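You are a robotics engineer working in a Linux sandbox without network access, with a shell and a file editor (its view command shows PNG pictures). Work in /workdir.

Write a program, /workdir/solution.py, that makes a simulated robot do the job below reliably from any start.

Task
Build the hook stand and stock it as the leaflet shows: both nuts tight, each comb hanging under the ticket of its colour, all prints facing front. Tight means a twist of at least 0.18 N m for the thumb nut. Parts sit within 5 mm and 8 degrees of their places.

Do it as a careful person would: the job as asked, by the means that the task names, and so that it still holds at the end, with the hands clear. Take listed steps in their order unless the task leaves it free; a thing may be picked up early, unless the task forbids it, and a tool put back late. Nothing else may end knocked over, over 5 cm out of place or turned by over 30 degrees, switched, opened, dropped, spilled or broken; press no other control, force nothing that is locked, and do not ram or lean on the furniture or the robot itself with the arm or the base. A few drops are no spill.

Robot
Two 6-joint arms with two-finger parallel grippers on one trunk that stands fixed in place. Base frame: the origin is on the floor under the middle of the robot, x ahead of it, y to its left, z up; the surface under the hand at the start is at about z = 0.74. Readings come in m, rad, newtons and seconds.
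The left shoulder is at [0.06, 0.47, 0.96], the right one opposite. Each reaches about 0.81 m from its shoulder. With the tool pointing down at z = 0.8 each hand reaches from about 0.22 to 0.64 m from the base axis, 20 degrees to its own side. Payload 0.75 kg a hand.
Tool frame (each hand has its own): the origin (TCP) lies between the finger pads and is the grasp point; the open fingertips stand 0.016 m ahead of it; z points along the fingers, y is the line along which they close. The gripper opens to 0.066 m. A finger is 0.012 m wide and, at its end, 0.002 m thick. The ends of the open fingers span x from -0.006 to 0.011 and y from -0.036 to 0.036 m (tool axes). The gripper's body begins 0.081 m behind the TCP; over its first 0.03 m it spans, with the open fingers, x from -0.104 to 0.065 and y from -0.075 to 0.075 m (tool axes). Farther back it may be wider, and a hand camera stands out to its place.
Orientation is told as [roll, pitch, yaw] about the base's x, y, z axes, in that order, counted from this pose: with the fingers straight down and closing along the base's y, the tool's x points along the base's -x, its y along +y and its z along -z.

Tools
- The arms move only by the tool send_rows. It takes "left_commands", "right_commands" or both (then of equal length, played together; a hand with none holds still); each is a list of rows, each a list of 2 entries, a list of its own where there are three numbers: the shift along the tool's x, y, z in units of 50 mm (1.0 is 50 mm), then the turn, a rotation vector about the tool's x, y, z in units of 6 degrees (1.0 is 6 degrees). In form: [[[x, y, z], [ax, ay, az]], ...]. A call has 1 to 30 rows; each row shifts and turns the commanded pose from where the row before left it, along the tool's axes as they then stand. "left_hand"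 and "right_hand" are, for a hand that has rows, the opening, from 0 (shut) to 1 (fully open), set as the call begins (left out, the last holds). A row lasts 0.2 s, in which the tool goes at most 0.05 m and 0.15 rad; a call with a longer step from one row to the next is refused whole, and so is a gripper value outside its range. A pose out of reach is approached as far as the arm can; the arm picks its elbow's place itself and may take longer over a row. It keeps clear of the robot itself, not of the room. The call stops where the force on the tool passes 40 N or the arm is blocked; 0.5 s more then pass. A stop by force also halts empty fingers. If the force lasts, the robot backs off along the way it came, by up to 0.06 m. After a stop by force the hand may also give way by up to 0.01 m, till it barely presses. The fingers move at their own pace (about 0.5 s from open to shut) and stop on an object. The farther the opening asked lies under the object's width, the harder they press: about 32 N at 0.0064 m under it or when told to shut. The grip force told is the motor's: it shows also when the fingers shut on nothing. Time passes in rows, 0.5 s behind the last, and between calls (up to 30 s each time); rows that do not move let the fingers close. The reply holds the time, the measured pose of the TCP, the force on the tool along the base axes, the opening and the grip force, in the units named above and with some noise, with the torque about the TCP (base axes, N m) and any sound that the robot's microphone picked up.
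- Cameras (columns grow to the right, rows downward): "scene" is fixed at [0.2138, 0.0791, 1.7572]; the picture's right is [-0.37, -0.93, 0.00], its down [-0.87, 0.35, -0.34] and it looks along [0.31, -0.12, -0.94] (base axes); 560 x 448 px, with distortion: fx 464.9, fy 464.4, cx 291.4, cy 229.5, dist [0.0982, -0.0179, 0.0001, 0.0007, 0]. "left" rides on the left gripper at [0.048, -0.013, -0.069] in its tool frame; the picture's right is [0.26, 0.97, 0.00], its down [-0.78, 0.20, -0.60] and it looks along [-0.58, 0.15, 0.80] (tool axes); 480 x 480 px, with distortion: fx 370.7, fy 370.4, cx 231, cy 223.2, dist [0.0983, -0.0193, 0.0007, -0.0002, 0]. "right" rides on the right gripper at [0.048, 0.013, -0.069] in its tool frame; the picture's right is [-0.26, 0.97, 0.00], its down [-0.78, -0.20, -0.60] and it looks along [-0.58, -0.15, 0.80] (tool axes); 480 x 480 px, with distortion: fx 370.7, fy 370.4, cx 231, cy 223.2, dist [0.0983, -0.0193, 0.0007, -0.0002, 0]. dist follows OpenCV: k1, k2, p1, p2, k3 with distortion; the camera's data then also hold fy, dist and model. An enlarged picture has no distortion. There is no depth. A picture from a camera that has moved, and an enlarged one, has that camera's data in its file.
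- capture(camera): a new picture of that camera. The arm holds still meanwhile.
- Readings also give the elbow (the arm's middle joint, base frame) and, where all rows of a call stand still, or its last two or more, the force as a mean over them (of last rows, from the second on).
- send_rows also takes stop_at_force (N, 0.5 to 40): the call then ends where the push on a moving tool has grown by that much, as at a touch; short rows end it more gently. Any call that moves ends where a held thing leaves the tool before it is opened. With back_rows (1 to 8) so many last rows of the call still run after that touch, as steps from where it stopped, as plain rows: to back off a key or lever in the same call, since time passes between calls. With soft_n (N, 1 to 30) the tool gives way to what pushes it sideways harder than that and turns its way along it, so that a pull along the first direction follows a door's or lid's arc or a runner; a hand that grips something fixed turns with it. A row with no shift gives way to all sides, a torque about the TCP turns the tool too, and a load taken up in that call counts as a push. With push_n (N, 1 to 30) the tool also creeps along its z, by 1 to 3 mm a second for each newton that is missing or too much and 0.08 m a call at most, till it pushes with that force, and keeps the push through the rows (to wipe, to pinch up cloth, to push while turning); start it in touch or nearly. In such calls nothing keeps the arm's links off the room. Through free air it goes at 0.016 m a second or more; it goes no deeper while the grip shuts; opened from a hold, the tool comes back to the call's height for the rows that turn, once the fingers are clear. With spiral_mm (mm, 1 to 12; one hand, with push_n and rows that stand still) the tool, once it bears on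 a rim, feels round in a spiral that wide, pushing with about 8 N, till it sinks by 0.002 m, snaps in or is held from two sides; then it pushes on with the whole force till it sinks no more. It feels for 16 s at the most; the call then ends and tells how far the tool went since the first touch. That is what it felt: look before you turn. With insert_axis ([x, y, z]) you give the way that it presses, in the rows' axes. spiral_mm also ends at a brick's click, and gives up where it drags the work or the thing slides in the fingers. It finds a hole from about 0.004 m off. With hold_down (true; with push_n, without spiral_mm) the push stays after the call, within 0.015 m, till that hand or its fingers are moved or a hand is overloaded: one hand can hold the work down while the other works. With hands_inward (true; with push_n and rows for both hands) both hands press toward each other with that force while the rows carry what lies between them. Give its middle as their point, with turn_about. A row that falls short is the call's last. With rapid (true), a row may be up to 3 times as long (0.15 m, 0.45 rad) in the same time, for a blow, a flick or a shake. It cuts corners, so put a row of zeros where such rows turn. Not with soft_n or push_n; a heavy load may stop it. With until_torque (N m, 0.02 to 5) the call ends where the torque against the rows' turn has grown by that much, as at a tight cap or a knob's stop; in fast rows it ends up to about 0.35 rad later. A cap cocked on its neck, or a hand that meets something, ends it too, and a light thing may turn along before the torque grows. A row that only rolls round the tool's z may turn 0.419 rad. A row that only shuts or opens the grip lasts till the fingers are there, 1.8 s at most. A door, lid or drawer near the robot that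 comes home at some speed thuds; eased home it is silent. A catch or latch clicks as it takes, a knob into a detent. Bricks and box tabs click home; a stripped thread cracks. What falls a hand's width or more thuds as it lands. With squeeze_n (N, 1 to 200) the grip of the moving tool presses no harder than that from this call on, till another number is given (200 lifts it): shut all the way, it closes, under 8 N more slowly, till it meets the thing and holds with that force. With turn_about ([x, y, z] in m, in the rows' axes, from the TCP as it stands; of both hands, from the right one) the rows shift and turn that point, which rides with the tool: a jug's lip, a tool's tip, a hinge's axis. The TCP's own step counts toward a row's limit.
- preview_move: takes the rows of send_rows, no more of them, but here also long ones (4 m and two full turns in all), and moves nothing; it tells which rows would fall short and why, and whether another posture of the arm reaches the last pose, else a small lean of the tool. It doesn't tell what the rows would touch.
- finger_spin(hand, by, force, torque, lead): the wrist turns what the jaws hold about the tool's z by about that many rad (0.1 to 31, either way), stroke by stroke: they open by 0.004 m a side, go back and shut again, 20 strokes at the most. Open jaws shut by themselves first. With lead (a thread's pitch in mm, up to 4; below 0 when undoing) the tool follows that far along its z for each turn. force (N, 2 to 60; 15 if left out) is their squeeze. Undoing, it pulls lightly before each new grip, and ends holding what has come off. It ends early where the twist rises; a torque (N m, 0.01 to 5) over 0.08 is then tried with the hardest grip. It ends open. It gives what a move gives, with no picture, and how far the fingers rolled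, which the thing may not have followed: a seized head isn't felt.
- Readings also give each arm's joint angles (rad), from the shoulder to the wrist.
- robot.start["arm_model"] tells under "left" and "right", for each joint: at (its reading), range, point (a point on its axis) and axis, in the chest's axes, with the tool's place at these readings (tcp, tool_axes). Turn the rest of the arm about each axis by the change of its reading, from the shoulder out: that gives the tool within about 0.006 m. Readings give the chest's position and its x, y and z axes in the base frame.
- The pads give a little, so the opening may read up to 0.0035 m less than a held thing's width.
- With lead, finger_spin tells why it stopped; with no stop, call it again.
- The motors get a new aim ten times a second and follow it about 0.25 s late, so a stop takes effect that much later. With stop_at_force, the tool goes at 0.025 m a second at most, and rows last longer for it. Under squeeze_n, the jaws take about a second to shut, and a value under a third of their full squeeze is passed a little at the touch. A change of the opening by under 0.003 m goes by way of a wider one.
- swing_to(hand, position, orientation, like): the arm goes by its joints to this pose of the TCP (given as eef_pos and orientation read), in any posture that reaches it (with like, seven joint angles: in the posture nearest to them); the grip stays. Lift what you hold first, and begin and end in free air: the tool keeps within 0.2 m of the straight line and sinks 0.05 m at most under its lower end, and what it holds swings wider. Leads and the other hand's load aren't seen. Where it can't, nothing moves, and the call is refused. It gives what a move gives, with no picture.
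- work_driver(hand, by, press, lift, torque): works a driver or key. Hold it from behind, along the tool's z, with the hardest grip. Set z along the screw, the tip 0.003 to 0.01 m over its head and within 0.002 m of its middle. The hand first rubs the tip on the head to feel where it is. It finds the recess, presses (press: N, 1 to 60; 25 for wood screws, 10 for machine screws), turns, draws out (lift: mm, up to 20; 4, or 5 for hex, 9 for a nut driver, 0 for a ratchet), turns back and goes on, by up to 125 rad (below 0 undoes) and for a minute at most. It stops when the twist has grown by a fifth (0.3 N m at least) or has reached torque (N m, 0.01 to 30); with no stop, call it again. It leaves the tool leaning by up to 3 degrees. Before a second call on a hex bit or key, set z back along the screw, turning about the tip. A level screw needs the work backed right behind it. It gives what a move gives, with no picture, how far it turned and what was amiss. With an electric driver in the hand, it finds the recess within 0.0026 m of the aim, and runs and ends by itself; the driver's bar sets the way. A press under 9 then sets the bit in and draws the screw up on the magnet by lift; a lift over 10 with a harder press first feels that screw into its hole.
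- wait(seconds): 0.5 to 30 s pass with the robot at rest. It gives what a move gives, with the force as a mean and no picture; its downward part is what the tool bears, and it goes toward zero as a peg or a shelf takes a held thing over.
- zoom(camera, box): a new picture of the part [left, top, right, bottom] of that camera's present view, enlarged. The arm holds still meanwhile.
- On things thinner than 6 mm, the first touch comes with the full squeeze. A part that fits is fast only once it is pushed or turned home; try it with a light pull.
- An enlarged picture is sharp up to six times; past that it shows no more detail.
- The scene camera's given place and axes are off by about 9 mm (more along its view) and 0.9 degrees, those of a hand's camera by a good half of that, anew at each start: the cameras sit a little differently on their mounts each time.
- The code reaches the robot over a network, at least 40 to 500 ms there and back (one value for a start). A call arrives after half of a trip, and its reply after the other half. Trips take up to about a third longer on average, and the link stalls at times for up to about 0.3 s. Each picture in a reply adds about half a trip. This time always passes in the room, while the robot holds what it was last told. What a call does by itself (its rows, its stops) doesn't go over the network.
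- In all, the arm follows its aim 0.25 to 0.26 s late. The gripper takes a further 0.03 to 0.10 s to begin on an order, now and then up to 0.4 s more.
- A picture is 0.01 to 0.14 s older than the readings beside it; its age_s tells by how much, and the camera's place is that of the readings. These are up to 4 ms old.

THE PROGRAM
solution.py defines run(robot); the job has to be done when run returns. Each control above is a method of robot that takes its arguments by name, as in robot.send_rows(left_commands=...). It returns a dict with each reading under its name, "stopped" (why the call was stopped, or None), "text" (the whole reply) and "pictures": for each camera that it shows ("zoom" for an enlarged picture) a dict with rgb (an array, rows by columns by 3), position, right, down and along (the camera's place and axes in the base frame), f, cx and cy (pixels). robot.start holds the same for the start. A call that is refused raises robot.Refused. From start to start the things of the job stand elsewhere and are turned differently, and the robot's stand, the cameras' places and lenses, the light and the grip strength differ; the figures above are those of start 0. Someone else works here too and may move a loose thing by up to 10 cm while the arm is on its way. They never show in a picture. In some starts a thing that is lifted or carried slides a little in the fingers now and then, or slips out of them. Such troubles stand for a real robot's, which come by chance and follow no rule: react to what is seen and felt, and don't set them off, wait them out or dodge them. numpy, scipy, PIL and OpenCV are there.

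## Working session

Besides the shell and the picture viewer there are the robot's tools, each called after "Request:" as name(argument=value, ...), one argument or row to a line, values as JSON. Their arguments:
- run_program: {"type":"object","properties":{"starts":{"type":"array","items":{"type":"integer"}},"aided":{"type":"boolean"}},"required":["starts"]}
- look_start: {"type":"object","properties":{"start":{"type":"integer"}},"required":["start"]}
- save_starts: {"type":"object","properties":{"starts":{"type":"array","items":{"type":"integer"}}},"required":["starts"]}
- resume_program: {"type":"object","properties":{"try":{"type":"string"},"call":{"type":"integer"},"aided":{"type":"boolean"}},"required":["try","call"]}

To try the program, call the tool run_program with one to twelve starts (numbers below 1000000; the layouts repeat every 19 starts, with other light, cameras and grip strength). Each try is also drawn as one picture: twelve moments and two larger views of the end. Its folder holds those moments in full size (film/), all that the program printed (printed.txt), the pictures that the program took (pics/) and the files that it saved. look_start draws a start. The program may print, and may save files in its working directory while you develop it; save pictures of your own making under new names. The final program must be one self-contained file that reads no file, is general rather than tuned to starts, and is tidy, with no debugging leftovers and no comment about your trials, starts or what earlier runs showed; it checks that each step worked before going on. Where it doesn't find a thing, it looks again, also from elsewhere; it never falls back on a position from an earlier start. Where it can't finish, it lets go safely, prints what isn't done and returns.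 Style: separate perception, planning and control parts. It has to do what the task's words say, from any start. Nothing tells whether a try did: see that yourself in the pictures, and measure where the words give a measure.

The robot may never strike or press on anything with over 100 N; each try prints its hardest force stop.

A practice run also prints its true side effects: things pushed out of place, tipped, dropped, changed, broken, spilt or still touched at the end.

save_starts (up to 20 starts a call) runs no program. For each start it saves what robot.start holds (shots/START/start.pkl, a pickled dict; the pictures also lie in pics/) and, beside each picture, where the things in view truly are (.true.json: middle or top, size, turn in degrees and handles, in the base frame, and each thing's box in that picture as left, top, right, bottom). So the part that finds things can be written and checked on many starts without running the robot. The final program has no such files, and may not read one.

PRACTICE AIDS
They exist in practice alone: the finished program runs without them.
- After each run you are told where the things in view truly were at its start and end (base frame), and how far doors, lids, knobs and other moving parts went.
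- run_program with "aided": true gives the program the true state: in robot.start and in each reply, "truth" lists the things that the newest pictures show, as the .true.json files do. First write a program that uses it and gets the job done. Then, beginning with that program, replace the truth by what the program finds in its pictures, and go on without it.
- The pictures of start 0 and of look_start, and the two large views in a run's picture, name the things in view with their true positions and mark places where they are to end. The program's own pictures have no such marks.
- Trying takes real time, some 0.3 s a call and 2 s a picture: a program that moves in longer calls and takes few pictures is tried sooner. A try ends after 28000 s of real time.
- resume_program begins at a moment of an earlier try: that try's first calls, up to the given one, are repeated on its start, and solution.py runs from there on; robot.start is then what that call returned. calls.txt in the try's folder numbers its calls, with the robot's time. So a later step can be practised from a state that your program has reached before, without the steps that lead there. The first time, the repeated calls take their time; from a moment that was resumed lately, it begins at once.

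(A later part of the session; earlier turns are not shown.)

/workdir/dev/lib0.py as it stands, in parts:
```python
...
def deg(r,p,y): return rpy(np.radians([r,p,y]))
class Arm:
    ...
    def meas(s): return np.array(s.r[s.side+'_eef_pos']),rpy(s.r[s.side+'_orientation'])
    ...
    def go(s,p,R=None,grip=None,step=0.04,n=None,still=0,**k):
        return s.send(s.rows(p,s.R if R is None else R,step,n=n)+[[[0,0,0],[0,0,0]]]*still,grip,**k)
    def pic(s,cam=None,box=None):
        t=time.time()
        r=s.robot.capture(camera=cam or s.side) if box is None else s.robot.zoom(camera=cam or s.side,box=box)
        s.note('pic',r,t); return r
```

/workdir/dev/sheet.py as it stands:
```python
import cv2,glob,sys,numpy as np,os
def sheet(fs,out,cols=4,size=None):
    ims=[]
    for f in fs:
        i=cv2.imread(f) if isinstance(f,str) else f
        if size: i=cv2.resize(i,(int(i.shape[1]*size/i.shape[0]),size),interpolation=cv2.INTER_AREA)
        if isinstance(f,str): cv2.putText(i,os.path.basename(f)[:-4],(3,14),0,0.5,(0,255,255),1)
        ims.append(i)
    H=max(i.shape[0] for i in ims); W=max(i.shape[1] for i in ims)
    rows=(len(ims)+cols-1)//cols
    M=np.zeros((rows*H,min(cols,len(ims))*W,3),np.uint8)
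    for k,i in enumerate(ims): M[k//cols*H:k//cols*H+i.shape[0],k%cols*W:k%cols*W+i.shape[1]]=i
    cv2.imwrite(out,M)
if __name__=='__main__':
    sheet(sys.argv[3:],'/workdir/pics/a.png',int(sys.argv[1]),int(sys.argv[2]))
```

View /workdir/pics/a.png

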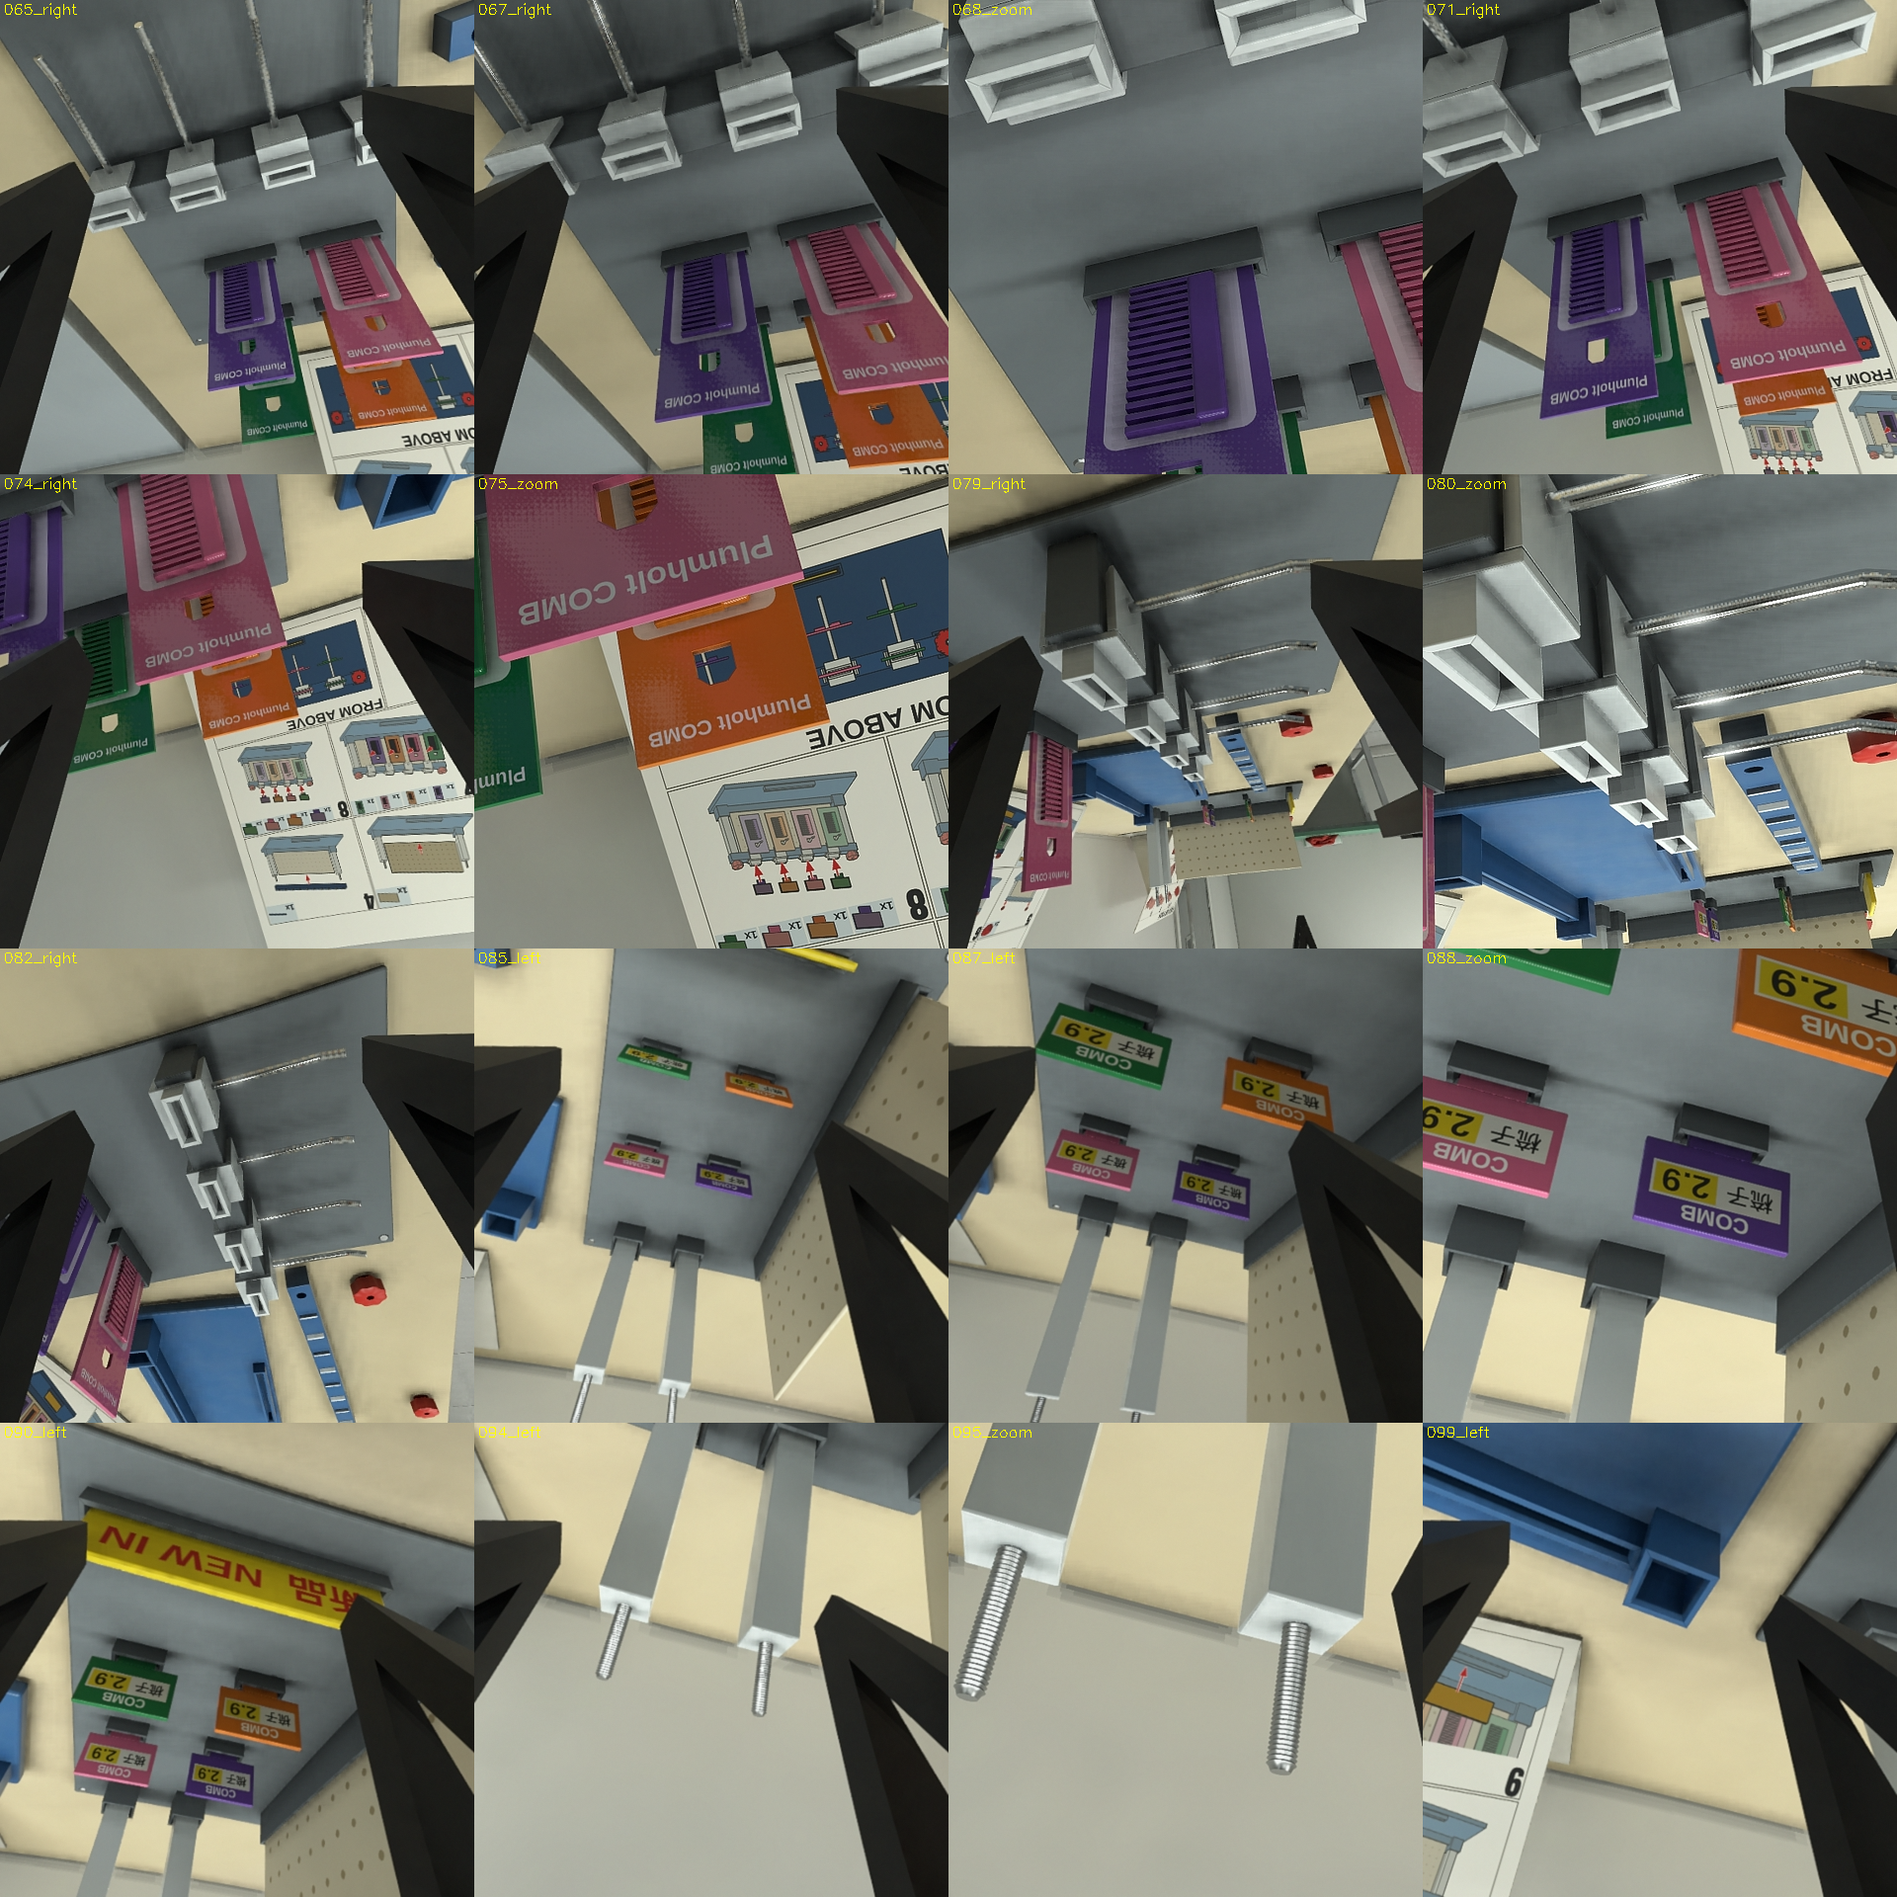

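```bash
cd /workdir; cat > dev/kin0.py <<'E'
import numpy as np, pickle
from scipy.spatial.transform import Rotation as Rot
def rv(v): return Rot.from_rotvec(v).as_matrix()
def lg(R): return Rot.from_matrix(R).as_rotvec()
R0=np.diag([-1.,1,-1])
def rpy(o): return Rot.from_euler('xyz',o).as_matrix()@R0
IDX=[0,1,3,4,5,6]
class Kin:
    def __init__(s,start,side):
        m=start['arm_model'][side]
        s.q0=np.array(m['at'])[IDX]; s.pt=np.array(m['point'])[IDX]+[0,0,0.96]; s.ax=np.array(m['axis'])[IDX]
        s.ax/=np.linalg.norm(s.ax,axis=1)[:,None]
        s.tcp=np.array(m['tcp'])+[0,0,0.96]; s.R=Rot.from_matrix(np.array(m['tool_axes']).T).as_matrix()
    def fk(s,q):
        R=np.eye(3); t=np.zeros(3); P=[];A=[]
        for i in range(6):
            P.append(R@s.pt[i]+t); A.append(R@s.ax[i])
            Ri=rv(s.ax[i]*(q[i]-s.q0[i])); t=t+R@(s.pt[i]-Ri@s.pt[i]); R=R@Ri
        p=R@s.tcp+t; P=np.array(P); A=np.array(A)
        return p,R@s.R,np.vstack([np.cross(A,p-P).T,A.T])
    def ik(s,p,R,q):
        q=np.array(q,float)
        for i in range(20):
            a,b,J=s.fk(q); e=np.r_[p-a,lg(R@b.T)]; q+=np.linalg.solve(J.T@J+1e-7*np.eye(6),J.T@e)
        return q
E
python3 -c "
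import sys; sys.path.insert(0,'dev')
from kin0 import *
np.set_printoptions(precision=1,suppress=True,linewidth=200)
st=pickle.load(open('shots/0/start.pkl','rb')); log=pickle.load(open('runs/004_start0/log.pkl','rb'))
K={s:Kin(st,s) for s in ('left','right')}
for l in log:
    if l['kind']!='move': continue
    s=l['side']; r=l['r']; q=np.array(r[s+'_joint angles'])[IDX]
    qc=K[s].ik(l['p'],l['R'],q); qm=K[s].ik(np.array(r[s+'_eef_pos']),rpy(r[s+'_orientation']),q)
    J=K[s].fk(qm)[2]; tau=J.T@np.r_[r[s+'_ft_force'],r[s+'_wrist_torque']]
    print(s[0],l['p']*1000,(qm-qc)*1000,(qm-q)*1000,tau*10)
" | awk 'NR<=20 || NR%3==0 || NR>53'
```

```text
l [420. 150. 950.] [  0.   -9.5 -19.    3.   13.8   1.5] [ 0.7 -0.2  2.3  0.6 -1.5  1.3] [  0.2 -21.4 -18.3  -0.9  -2.7  -0.2]
l [420. 150. 950.] [ -1.4  -8.  -20.    4.4  14.8  -0.1] [-0.7 -0.8 -0.7 -0.   1.5 -0.3] [  1.8 -19.6 -16.5  -0.4  -1.8  -0.2]
l [420. 150. 950.] [ -1.7  -8.3 -18.2   4.4  13.3  -0.4] [-1.1 -1.  -0.9 -0.  -0.  -0.6] [  0.4 -19.4 -13.7  -0.3   0.4  -0.1]
l [420. 150. 950.] [ -1.2  -7.9 -17.5   4.4  12.2   0. ] [ 1.4 -0.6 -0.2 -0.  -1.1 -0.2] [ -0.1 -17.1 -12.7  -1.1   0.   -0.2]
l [421. 150. 950.] [ -1.5  -9.  -12.    5.    9.9  -0.3] [-0.2 -1.   0.9  0.6 -0.6  1.1] [  0.7 -12.7  -1.3  -0.7   6.8  -0.3]
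l [422. 150. 950.] [ -0.2 -11.8  -6.4   5.    7.2   0.9] [ 0.7 -1.1  2.   0.6 -1.7  1. ] [  2.9 -12.7  -2.2   0.5   5.8  -0.1]
l [423. 150. 950.] [ 1.  -8.6 -4.2  4.   6.7  2.3] [ 0.5 -0.2 -0.3 -0.5 -0.5  1. ] [ 3.6  3.5 17.3  0.8 14.3  0.5]
l [424. 150. 950.] [  2.2 -11.    0.1   4.    4.8   3.6] [ 0.4  0.2 -0.5 -0.5 -0.6  0.9] [ 0.8 -3.5 16.8  0.  16.1  0.1]
l [425. 150. 950.] [  1.3 -11.9   4.9   3.8   3.7   1.7] [ 0.1 -1.9 -0.2 -0.6  0.1  1.6] [-0.5  2.3 25.7 -1.  21.4  0. ]
l [426. 150. 950.] [  1.4 -12.4   7.2   5.1   3.4   1.6] [ 0.8  0.3 -0.4  0.7  1.6  0.1] [ 2.7 11.4 44.3  0.4 29.8  0.1]
l [427. 150. 950.] [  1.1 -11.4   8.3   5.3  -1.5   2.2] [-0.8 -0.9  1.1  0.9 -1.5  1.5] [ 1.7 11.7 43.1  0.9 28.2  0.4]
l [428. 150. 950.] [  3.1 -12.7   7.4   4.   -0.8   4.5] [ 1.9 -0.4  1.6 -0.4 -0.   2.4] [-0.4 17.1 46.6 -1.1 28.2  0.1]
l [427. 150. 950.] [ 0.8 -7.2 -0.3  5.3  2.9  2. ] [ 0.9  0.3 -0.5  0.9 -0.2  1.2] [ 3.9 21.  43.1  0.7 23.1 -0.1]
l [426. 150. 950.] [-0.7 -4.2 -5.3  5.3  4.8  0.5] [0.8 0.5 1.1 0.9 0.  1.1] [ 1.9 -0.  12.5  0.2  9.4  0.2]
l [425. 150. 950.] [-2.  -1.4 -9.6  5.3  6.3 -0.9] [ 0.8  0.6 -0.7  0.9 -0.3  1.1] [-2.1 -8.3 -8.9 -1.3 -3.1 -0.2]
l [424. 150. 950.] [ -3.6  -0.2 -10.4   5.3   6.   -2.4] [ 0.6 -1.   3.   0.9 -2.3  0.9] [  2.3 -13.4 -22.9   0.3 -11.    0. ]
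l [423. 150. 950.] [ -4.9   5.  -16.7   5.   12.7  -3.6] [ 0.7  1.5 -1.7  0.5  2.6  1. ] [ -1.4 -15.4 -26.7  -1.5 -12.4  -0.3]
l [422. 150. 950.] [ -6.2   7.  -13.8   5.4  11.4  -6. ] [ 0.7  0.7 -1.4  1.   1.6 -2. ] [ -3.7 -13.7 -30.4  -2.2 -16.2  -0.5]
l [421. 150. 950.] [-6.6  8.9 -8.4  5.2  8.4 -5.5] [-0.3 -0.2 -0.5  0.7  1.8 -0.1] [  1.2 -10.4 -30.7  -0.3 -17.9  -0.3]
l [420. 150. 950.] [-5.8 11.3 -8.6  5.2  6.1 -4.7] [-0.2 -0.5  0.7  0.8 -0.2  0. ] [ -5.3 -12.9 -33.   -2.9 -18.4  -0.4]
l [420. 151. 950.] [-4.  14.4 -9.7  5.6  9.  -3. ] [ 0.1  0.3 -2.4  1.2  1.2  0.2] [ -4.8 -15.2 -39.4  -2.6 -22.7  -0.3]
l [420. 154. 950.] [ 1.  19.4 -9.5  5.4  6.7  1. ] [ 0.4  0.1  1.4  1.  -0.6 -0.5] [  1.2 -11.5 -41.6  -0.4 -26.3   0. ]
l [420. 157. 950.] [ 1.9 25.1 -9.1  6.4  6.4  2.6] [ 0.6 -0.3  0.2  2.  -0.3  0.4] [  2.6  -3.2 -40.7   0.9 -29.2   0. ]
l [420. 156. 950.] [-3.4 21.5 -0.5  6.1  4.2 -2.7] [-0.2 -1.5 -0.   1.7  1.  -0.3] [ -1.2   2.7 -20.1  -0.6 -17.4  -0.3]
l [420. 153. 950.] [-6.5 13.7  8.7  5.6  0.6 -5.7] [-0.5 -0.2 -0.3 -0.8  1.8 -0.6] [-0.  22.  21.2 -0.6  4.7 -0.1]
l [420. 150. 950.] [-7.1  7.   8.3  5.6 -1.5 -6.2] [-1.5  0.2 -2.4 -0.8  0.2 -1.4] [-1.6 19.3 27.2 -1.1 10.7 -0.4]
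l [420. 150. 953.] [-5.3  7.8  7.9  5.6 -2.  -4.3] [ 0.3 -0.8 -0.8 -0.8  0.7  0.5] [-0.4 26.1 33.3 -0.1 12.1  0.2]
l [420. 150. 956.] [-4.7  9.4  9.4  6.1 -1.5 -3.8] [-1.   1.  -1.5 -0.3  1.2  1. ] [-2.3 17.7 15.9 -1.5  2.2 -0.5]
l [420. 150. 957.] [-3.6  9.5  3.8  6.9  1.9 -2.8] [ 0.   0.5 -0.6  0.5  0.6  0. ] [-1.4 12.1 10.3 -1.3  2.  -0.3]
l [420. 150. 954.] [-3.   7.4 -4.5  6.4 10.3 -2.1] [ 0.6  0.1  0.4 -0.   1.9 -0.3] [-4.8  2.   4.8 -2.4  4.5 -0.3]
l [420. 150. 951.] [-3.1  4.6 -9.5  5.5  9.5 -2. ] [ 0.6 -0.8  0.5 -0.9 -0.8 -0.2] [  3.   -8.  -13.9   1.2  -5.3  -0.1]
r [ 450. -310.  870.] [ -1.2 -13.6  16.6   9.7  -1.   -8.1] [ 1.  -1.2  0.   1.1  0.6 -1.8] [ 1.9  9.4 38.9  0.4 24.4  0.1]
r [ 460. -290.  840.] [ -4.6   0.2  -7.7  19.8   5.4 -14.1] [-0.7  1.1 -1.5  2.4 -1.   0.1] [ -2.6 -16.2 -24.6  -2.   -8.9  -0.1]
r [ 460. -300.  920.] [-0.5 20.9 12.4  8.4 -9.4 -8.6] [ 0.3  0.2  0.5 -0.2 -0.5 -0.7] [ 1.5 21.3 19.  -0.3  3.   0.1]
r [ 530. -255.  870.] [ -0.3 -11.7  -8.9  23.3  14.6 -11. ] [ 0.9 -0.3  0.5  1.3 -0.9 -1.7] [ -0.8 -22.7 -20.2  -2.1  -4.5   0.3]
r [ 430. -420.  950.] [  3.8  20.8  15.7  18.1 -12.4  -1.2] [ 0.4 -0.6  0.3  0.7  0.7 -1.7] [ 3.5 20.7 18.5  2.8  0.4  0.6]
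r [ 440. -430.  820.] [ 6.  -9.8 13.1 13.5 -2.4 -8.7] [ 0.  -0.7 -0.3 -1.5  0.3  0.4] [11.3  5.7 32.5 -5.7 16.1 -0.6]
r [ 440. -430.  900.] [-3.7 23.1  8.6 19.2 -5.3 -8.5] [ 0.6 -1.4  0.5 -0.5 -0.9  0.6] [ 0.9 23.7 18.2  1.  -0.4  0.3]
l [420. 270. 950.] [  0.1  28.9 -19.    8.9  11.7  -2.6] [-0.7 -1.6  0.   0.4  0.5 -0.3] [  0.6  -0.3 -37.4   0.2 -24.7   0.2]
l [430. 270. 830.] [ -1.9 -17.4 -15.5  27.5  19.6 -22.1] [ 0.5 -0.2  1.7  0.4 -2.2 -1.2] [ -1.9 -16.9 -16.2  -1.2  -3.    0.7]
l [360. 270. 830.] [-3.1 18.  -9.   4.8 -5.1 -5. ] [-1.2 -0.5 -0.5  2.  -0.5 -0.7] [  2.8   5.4 -29.6  -1.1 -20.7  -0.4]
l [450. 270. 930.] [  4.8 -17.3  19.6   6.8 -10.    1.5] [ 0.5 -0.3 -1.  -0.5  2.5  1.6] [ 2.4 13.3 39.6  1.7 19.9 -0.2]
l [600. 270. 910.] [  4.5 -17.4  15.6  25.2   9.1 -11.2] [ 0.1  0.4  1.6 -3.5 -1.3  3.6] [-3.7 11.6 40.4  3.1 25.8  0.5]
l [500. 150. 950.] [-1.3 -7.2  3.  -0.3  3.8  0.3] [-0.  -0.8  1.2 -0.4 -0.5 -0.4] [-8.  18.  48.3 -1.2 33.4 -0.3]
l [600. 140. 820.] [  3.  -63.  126.7   3.1 -53.2   8.6] [ 0.6 -1.4  2.1 -0.6 -0.2  0.5] [ 1.  14.5 25.2  0.3 29.7  0.2]
l [400. 100. 850.] [-6.  37.6 -8.2  1.2  3.1 -9.7] [-0.4  1.  -0.6 -0.2  0.3  1.9] [  1.7   3.2 -31.1  -0.8 -23.8  -0.6]
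l [420. 100. 800.] [  0.5 -17.4  14.8   2.4   0.5  -3.6] [ 0.6 -1.5  0.7  0.  -1.1  2.5] [ 4.6  9.4 41.2  0.9 29.9  0.1]
l [350. 100. 800.] [-2.4 26.1 -8.8  3.2  5.2 -6.3] [-0.4  0.1 -1.4  0.9  2.9 -0.5] [ -1.3   0.9 -40.5  -1.  -27.1  -0.3]
l [350. 100. 900.] [-1.3 26.3  6.8  2.4 -2.  -3.4] [-1.3 -0.3  0.7  0.1  0.8 -0.4] [ 1.4 25.9 16.   0.7 -1.2  0.3]
```

```bash
cd /workdir; cat > exp/e2.py <<'E'
def run(robot):
    log=[]
    L=Arm(robot,'left',log); R=Arm(robot,'right',log)
    L.go([0.25,0.40,1.05],deg(0,0,0)); R.go([0.22,-0.44,1.05],deg(0,0,0))
    L.pic('scene')
    for b in ([180,170,380,330],[50,190,220,400],[320,110,480,270],[180,195,270,285],[280,165,370,255],[215,235,305,325],[310,215,400,305],[365,195,455,285],[335,115,425,205],[90,195,180,285],[115,260,205,350],[100,325,190,415],[225,305,305,375]):
        L.pic('scene',b)
    def look(a,target,dist,azim,elev,zooms=(2.5,)):
        # aim the camera at the target from azimuth/elevation
        az,el=np.radians([azim,elev]); d=np.array([np.cos(az)*np.cos(el),np.sin(az)*np.cos(el),-np.sin(el)])
        Rt=deg(0,0,0); Rt=rv([0,0,az])@rv([0,-(np.pi/2-el-np.radians(37)),0])@Rt
        c=np.array([0.048,0.013*(1 if a.side=='right' else -1),-0.069])
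        p=np.array(target)-d*dist-Rt@c
        if np.linalg.norm((p-a.p)[:2])>0.02:
            a.go([a.p[0],a.p[1],max(a.p[2],0.93)]); a.go([p[0],p[1],max(p[2],0.93)],Rt)
        a.go(p,Rt,still=3); r=a.pic(); pc=r['pictures'][a.side]; v=np.array(target)-pc['position']
        u=pc['cx']+pc['f']*(v@pc['right'])/(v@pc['along']); w=pc['cy']+pc['f']*(v@pc['down'])/(v@pc['along'])
        for z in zooms:
            h=240/z; u=np.clip(u,h,480-h); w=np.clip(w,h,480-h)
            a.pic(box=[int(u-h),int(w-h),int(u+h),int(w+h)])
        print(a.side,np.round(p,3),np.round(a.meas()[0]-p,3),a.r['stopped'])
    look(R,[0.46,-0.285,0.79],0.14,0,85)
    look(R,[0.46,-0.285,0.79],0.14,0,45)
    look(R,[0.45,-0.389,0.78],0.16,90,20)
    look(R,[0.45,-0.389,0.78],0.16,60,30)
    look(R,[0.567,-0.335,0.83],0.16,0,25)
    look(R,[0.567,-0.335,0.81],0.18,70,35)
    look(R,[0.44,-0.17,0.76],0.14,40,80)
    look(R,[0.44,-0.17,0.75],0.16,40,30)
    look(R,[0.38,-0.155,0.75],0.13,40,80,(3.5,))
    look(R,[0.38,-0.155,0.75],0.14,40,30,(3.5,))
    look(R,[0.61,-0.16,0.78],0.17,30,55)
    R.go([0.4,-0.3,1.0]); R.go([0.22,-0.44,1.05],deg(0,0,0))
    look(L,[0.64,0.14,0.78],0.17,-30,55)
    look(L,[0.52,0.04,0.76],0.17,-40,55)
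    look(L,[0.44,0.11,0.76],0.14,-40,80)
    look(L,[0.465,0.24,0.76],0.14,-20,70)
    look(L,[0.465,0.24,0.76],0.15,0,35)
    look(L,[0.385,0.27,0.76],0.16,0,40,(1.5,))
    look(L,[0.385,0.22,0.76],0.16,-60,60)
    look(L,[0.655,0.27,0.77],0.20,-10,45)
    look(L,[0.655,0.245,0.89],0.16,-15,35)
    look(L,[0.40,0.38,0.77],0.25,-10,60)
    pickle.dump(log,open('log.pkl','wb'))
E
cat dev/lib0.py exp/e2.py > solution.py
```

```text
(no output)
```

Request:
run_program(
  starts=[0],
)

```text
start 0: the program ran to its end; ended at 144 s after 123 calls; force stops 1, the hardest at 43 N; side effects: none; picture: runs/005_start0/film.png
truly, at the start (base frame, m): hook stand base middle [0.577, -0.004, 0.762], turned -97.0 degrees; upright middle [0.655, 0.245, 0.829], turned -90.0 degrees; upright middle [0.655, 0.305, 0.829], turned -90.0 degrees; dotted back panel middle [0.52, 0.38, 0.812], turned 0.0 degrees; hook bar middle [0.438, -0.027, 0.751], turned -88.0 degrees; display hook middle [0.434, -0.233, 0.779], turned -90.0 degrees; green comb middle [0.647, -0.335, 0.801], turned -90.0 degrees; green ticket middle [0.465, 0.24, 0.766], turned -90.0 degrees; display hook middle [0.434, -0.285, 0.779], turned -90.0 degrees; pink comb middle [0.567, -0.255, 0.801], turned -90.0 degrees; pink ticket middle [0.545, 0.24, 0.766], turned -90.0 degrees; display hook middle [0.434, -0.337, 0.779], turned -90.0 degrees; orange comb middle [0.647, -0.255, 0.801], turned -90.0 degrees; orange ticket middle [0.465, 0.31, 0.766], turned -90.0 degrees; display hook middle [0.434, -0.389, 0.779], turned -90.0 degrees; purple comb middle [0.567, -0.335, 0.801], turned -90.0 degrees
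truly, at the end (base frame, m): hook stand base middle [0.577, -0.004, 0.762], turned -97.0 degrees; upright middle [0.655, 0.245, 0.829], turned -90.0 degrees; upright middle [0.655, 0.305, 0.829], turned -90.0 degrees; dotted back panel middle [0.52, 0.38, 0.812], turned 0.0 degrees; hook bar middle [0.438, -0.027, 0.751], turned -88.0 degrees; display hook middle [0.434, -0.233, 0.779], turned -90.0 degrees; green comb middle [0.647, -0.335, 0.801], turned -90.0 degrees; green ticket middle [0.465, 0.24, 0.766], turned -90.0 degrees; display hook middle [0.434, -0.285, 0.779], turned -90.0 degrees; pink comb middle [0.567, -0.282, 0.806], turned -90.0 degrees; pink ticket middle [0.545, 0.24, 0.766], turned -90.0 degrees; display hook middle [0.434, -0.337, 0.779], turned -90.0 degrees; orange comb middle [0.647, -0.255, 0.801], turned -90.0 degrees; orange ticket middle [0.465, 0.31, 0.766], turned -90.0 degrees; display hook middle [0.434, -0.389, 0.779], turned -90.0 degrees; purple comb middle [0.57, -0.336, 0.801], turned -90.0 degrees
right [ 0.452 -0.298  0.846] [0.004 0.002 0.004] None
right [ 0.418 -0.298  0.827] [0.003 0.004 0.005] None
right [ 0.463 -0.462  0.803] [0.002 0.003 0.003] None
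right [ 0.428 -0.454  0.815] [0.003 0.003 0.004] None
right [ 0.497 -0.348  0.859] [0.001 0.002 0.004] None
right [ 0.552 -0.415  0.862] [0.001 0.003 0.004] None
right [ 0.438 -0.188  0.815] [0.002 0.001 0.006] None
right [ 0.397 -0.223  0.785] [0.002 0.004 0.007] None
right [ 0.38  -0.172  0.795] [0.002 0.005 0.005] None
right [ 0.35  -0.197  0.775] [0.003 0.004 0.005] None
right [ 0.572 -0.197  0.849] [-0.007  0.003  0.002] None
left [0.602 0.177 0.849] [-0.042  0.024  0.011] None
left [0.489 0.083 0.829] [-0.029  0.017  0.016] None
left [0.438 0.128 0.815] [-0.033  0.011  0.017] None
left [0.449 0.26  0.812] [-0.042  0.015  0.016] None
left [0.409 0.253 0.795] [-0.039  0.01   0.017] None
left [0.325 0.283 0.806] [-0.042  0.005  0.015] None
left [0.376 0.262 0.824] [-0.041  0.009  0.016] None
left [0.574 0.297 0.85 ] [-0.043  0.02   0.016] None
left [0.596 0.274 0.931] [-0.044  0.024 -0.004] None
left [0.318 0.408 0.912] [-0.051  0.007  0.015] None
```

```bash
cd /workdir; d=$(ls -d runs/* | tail -1); python3 dev/sheet.py 5 380 $(ls $d/pics/*zoom.png | tail -21 | head -20)
```

```text
(no output)
```

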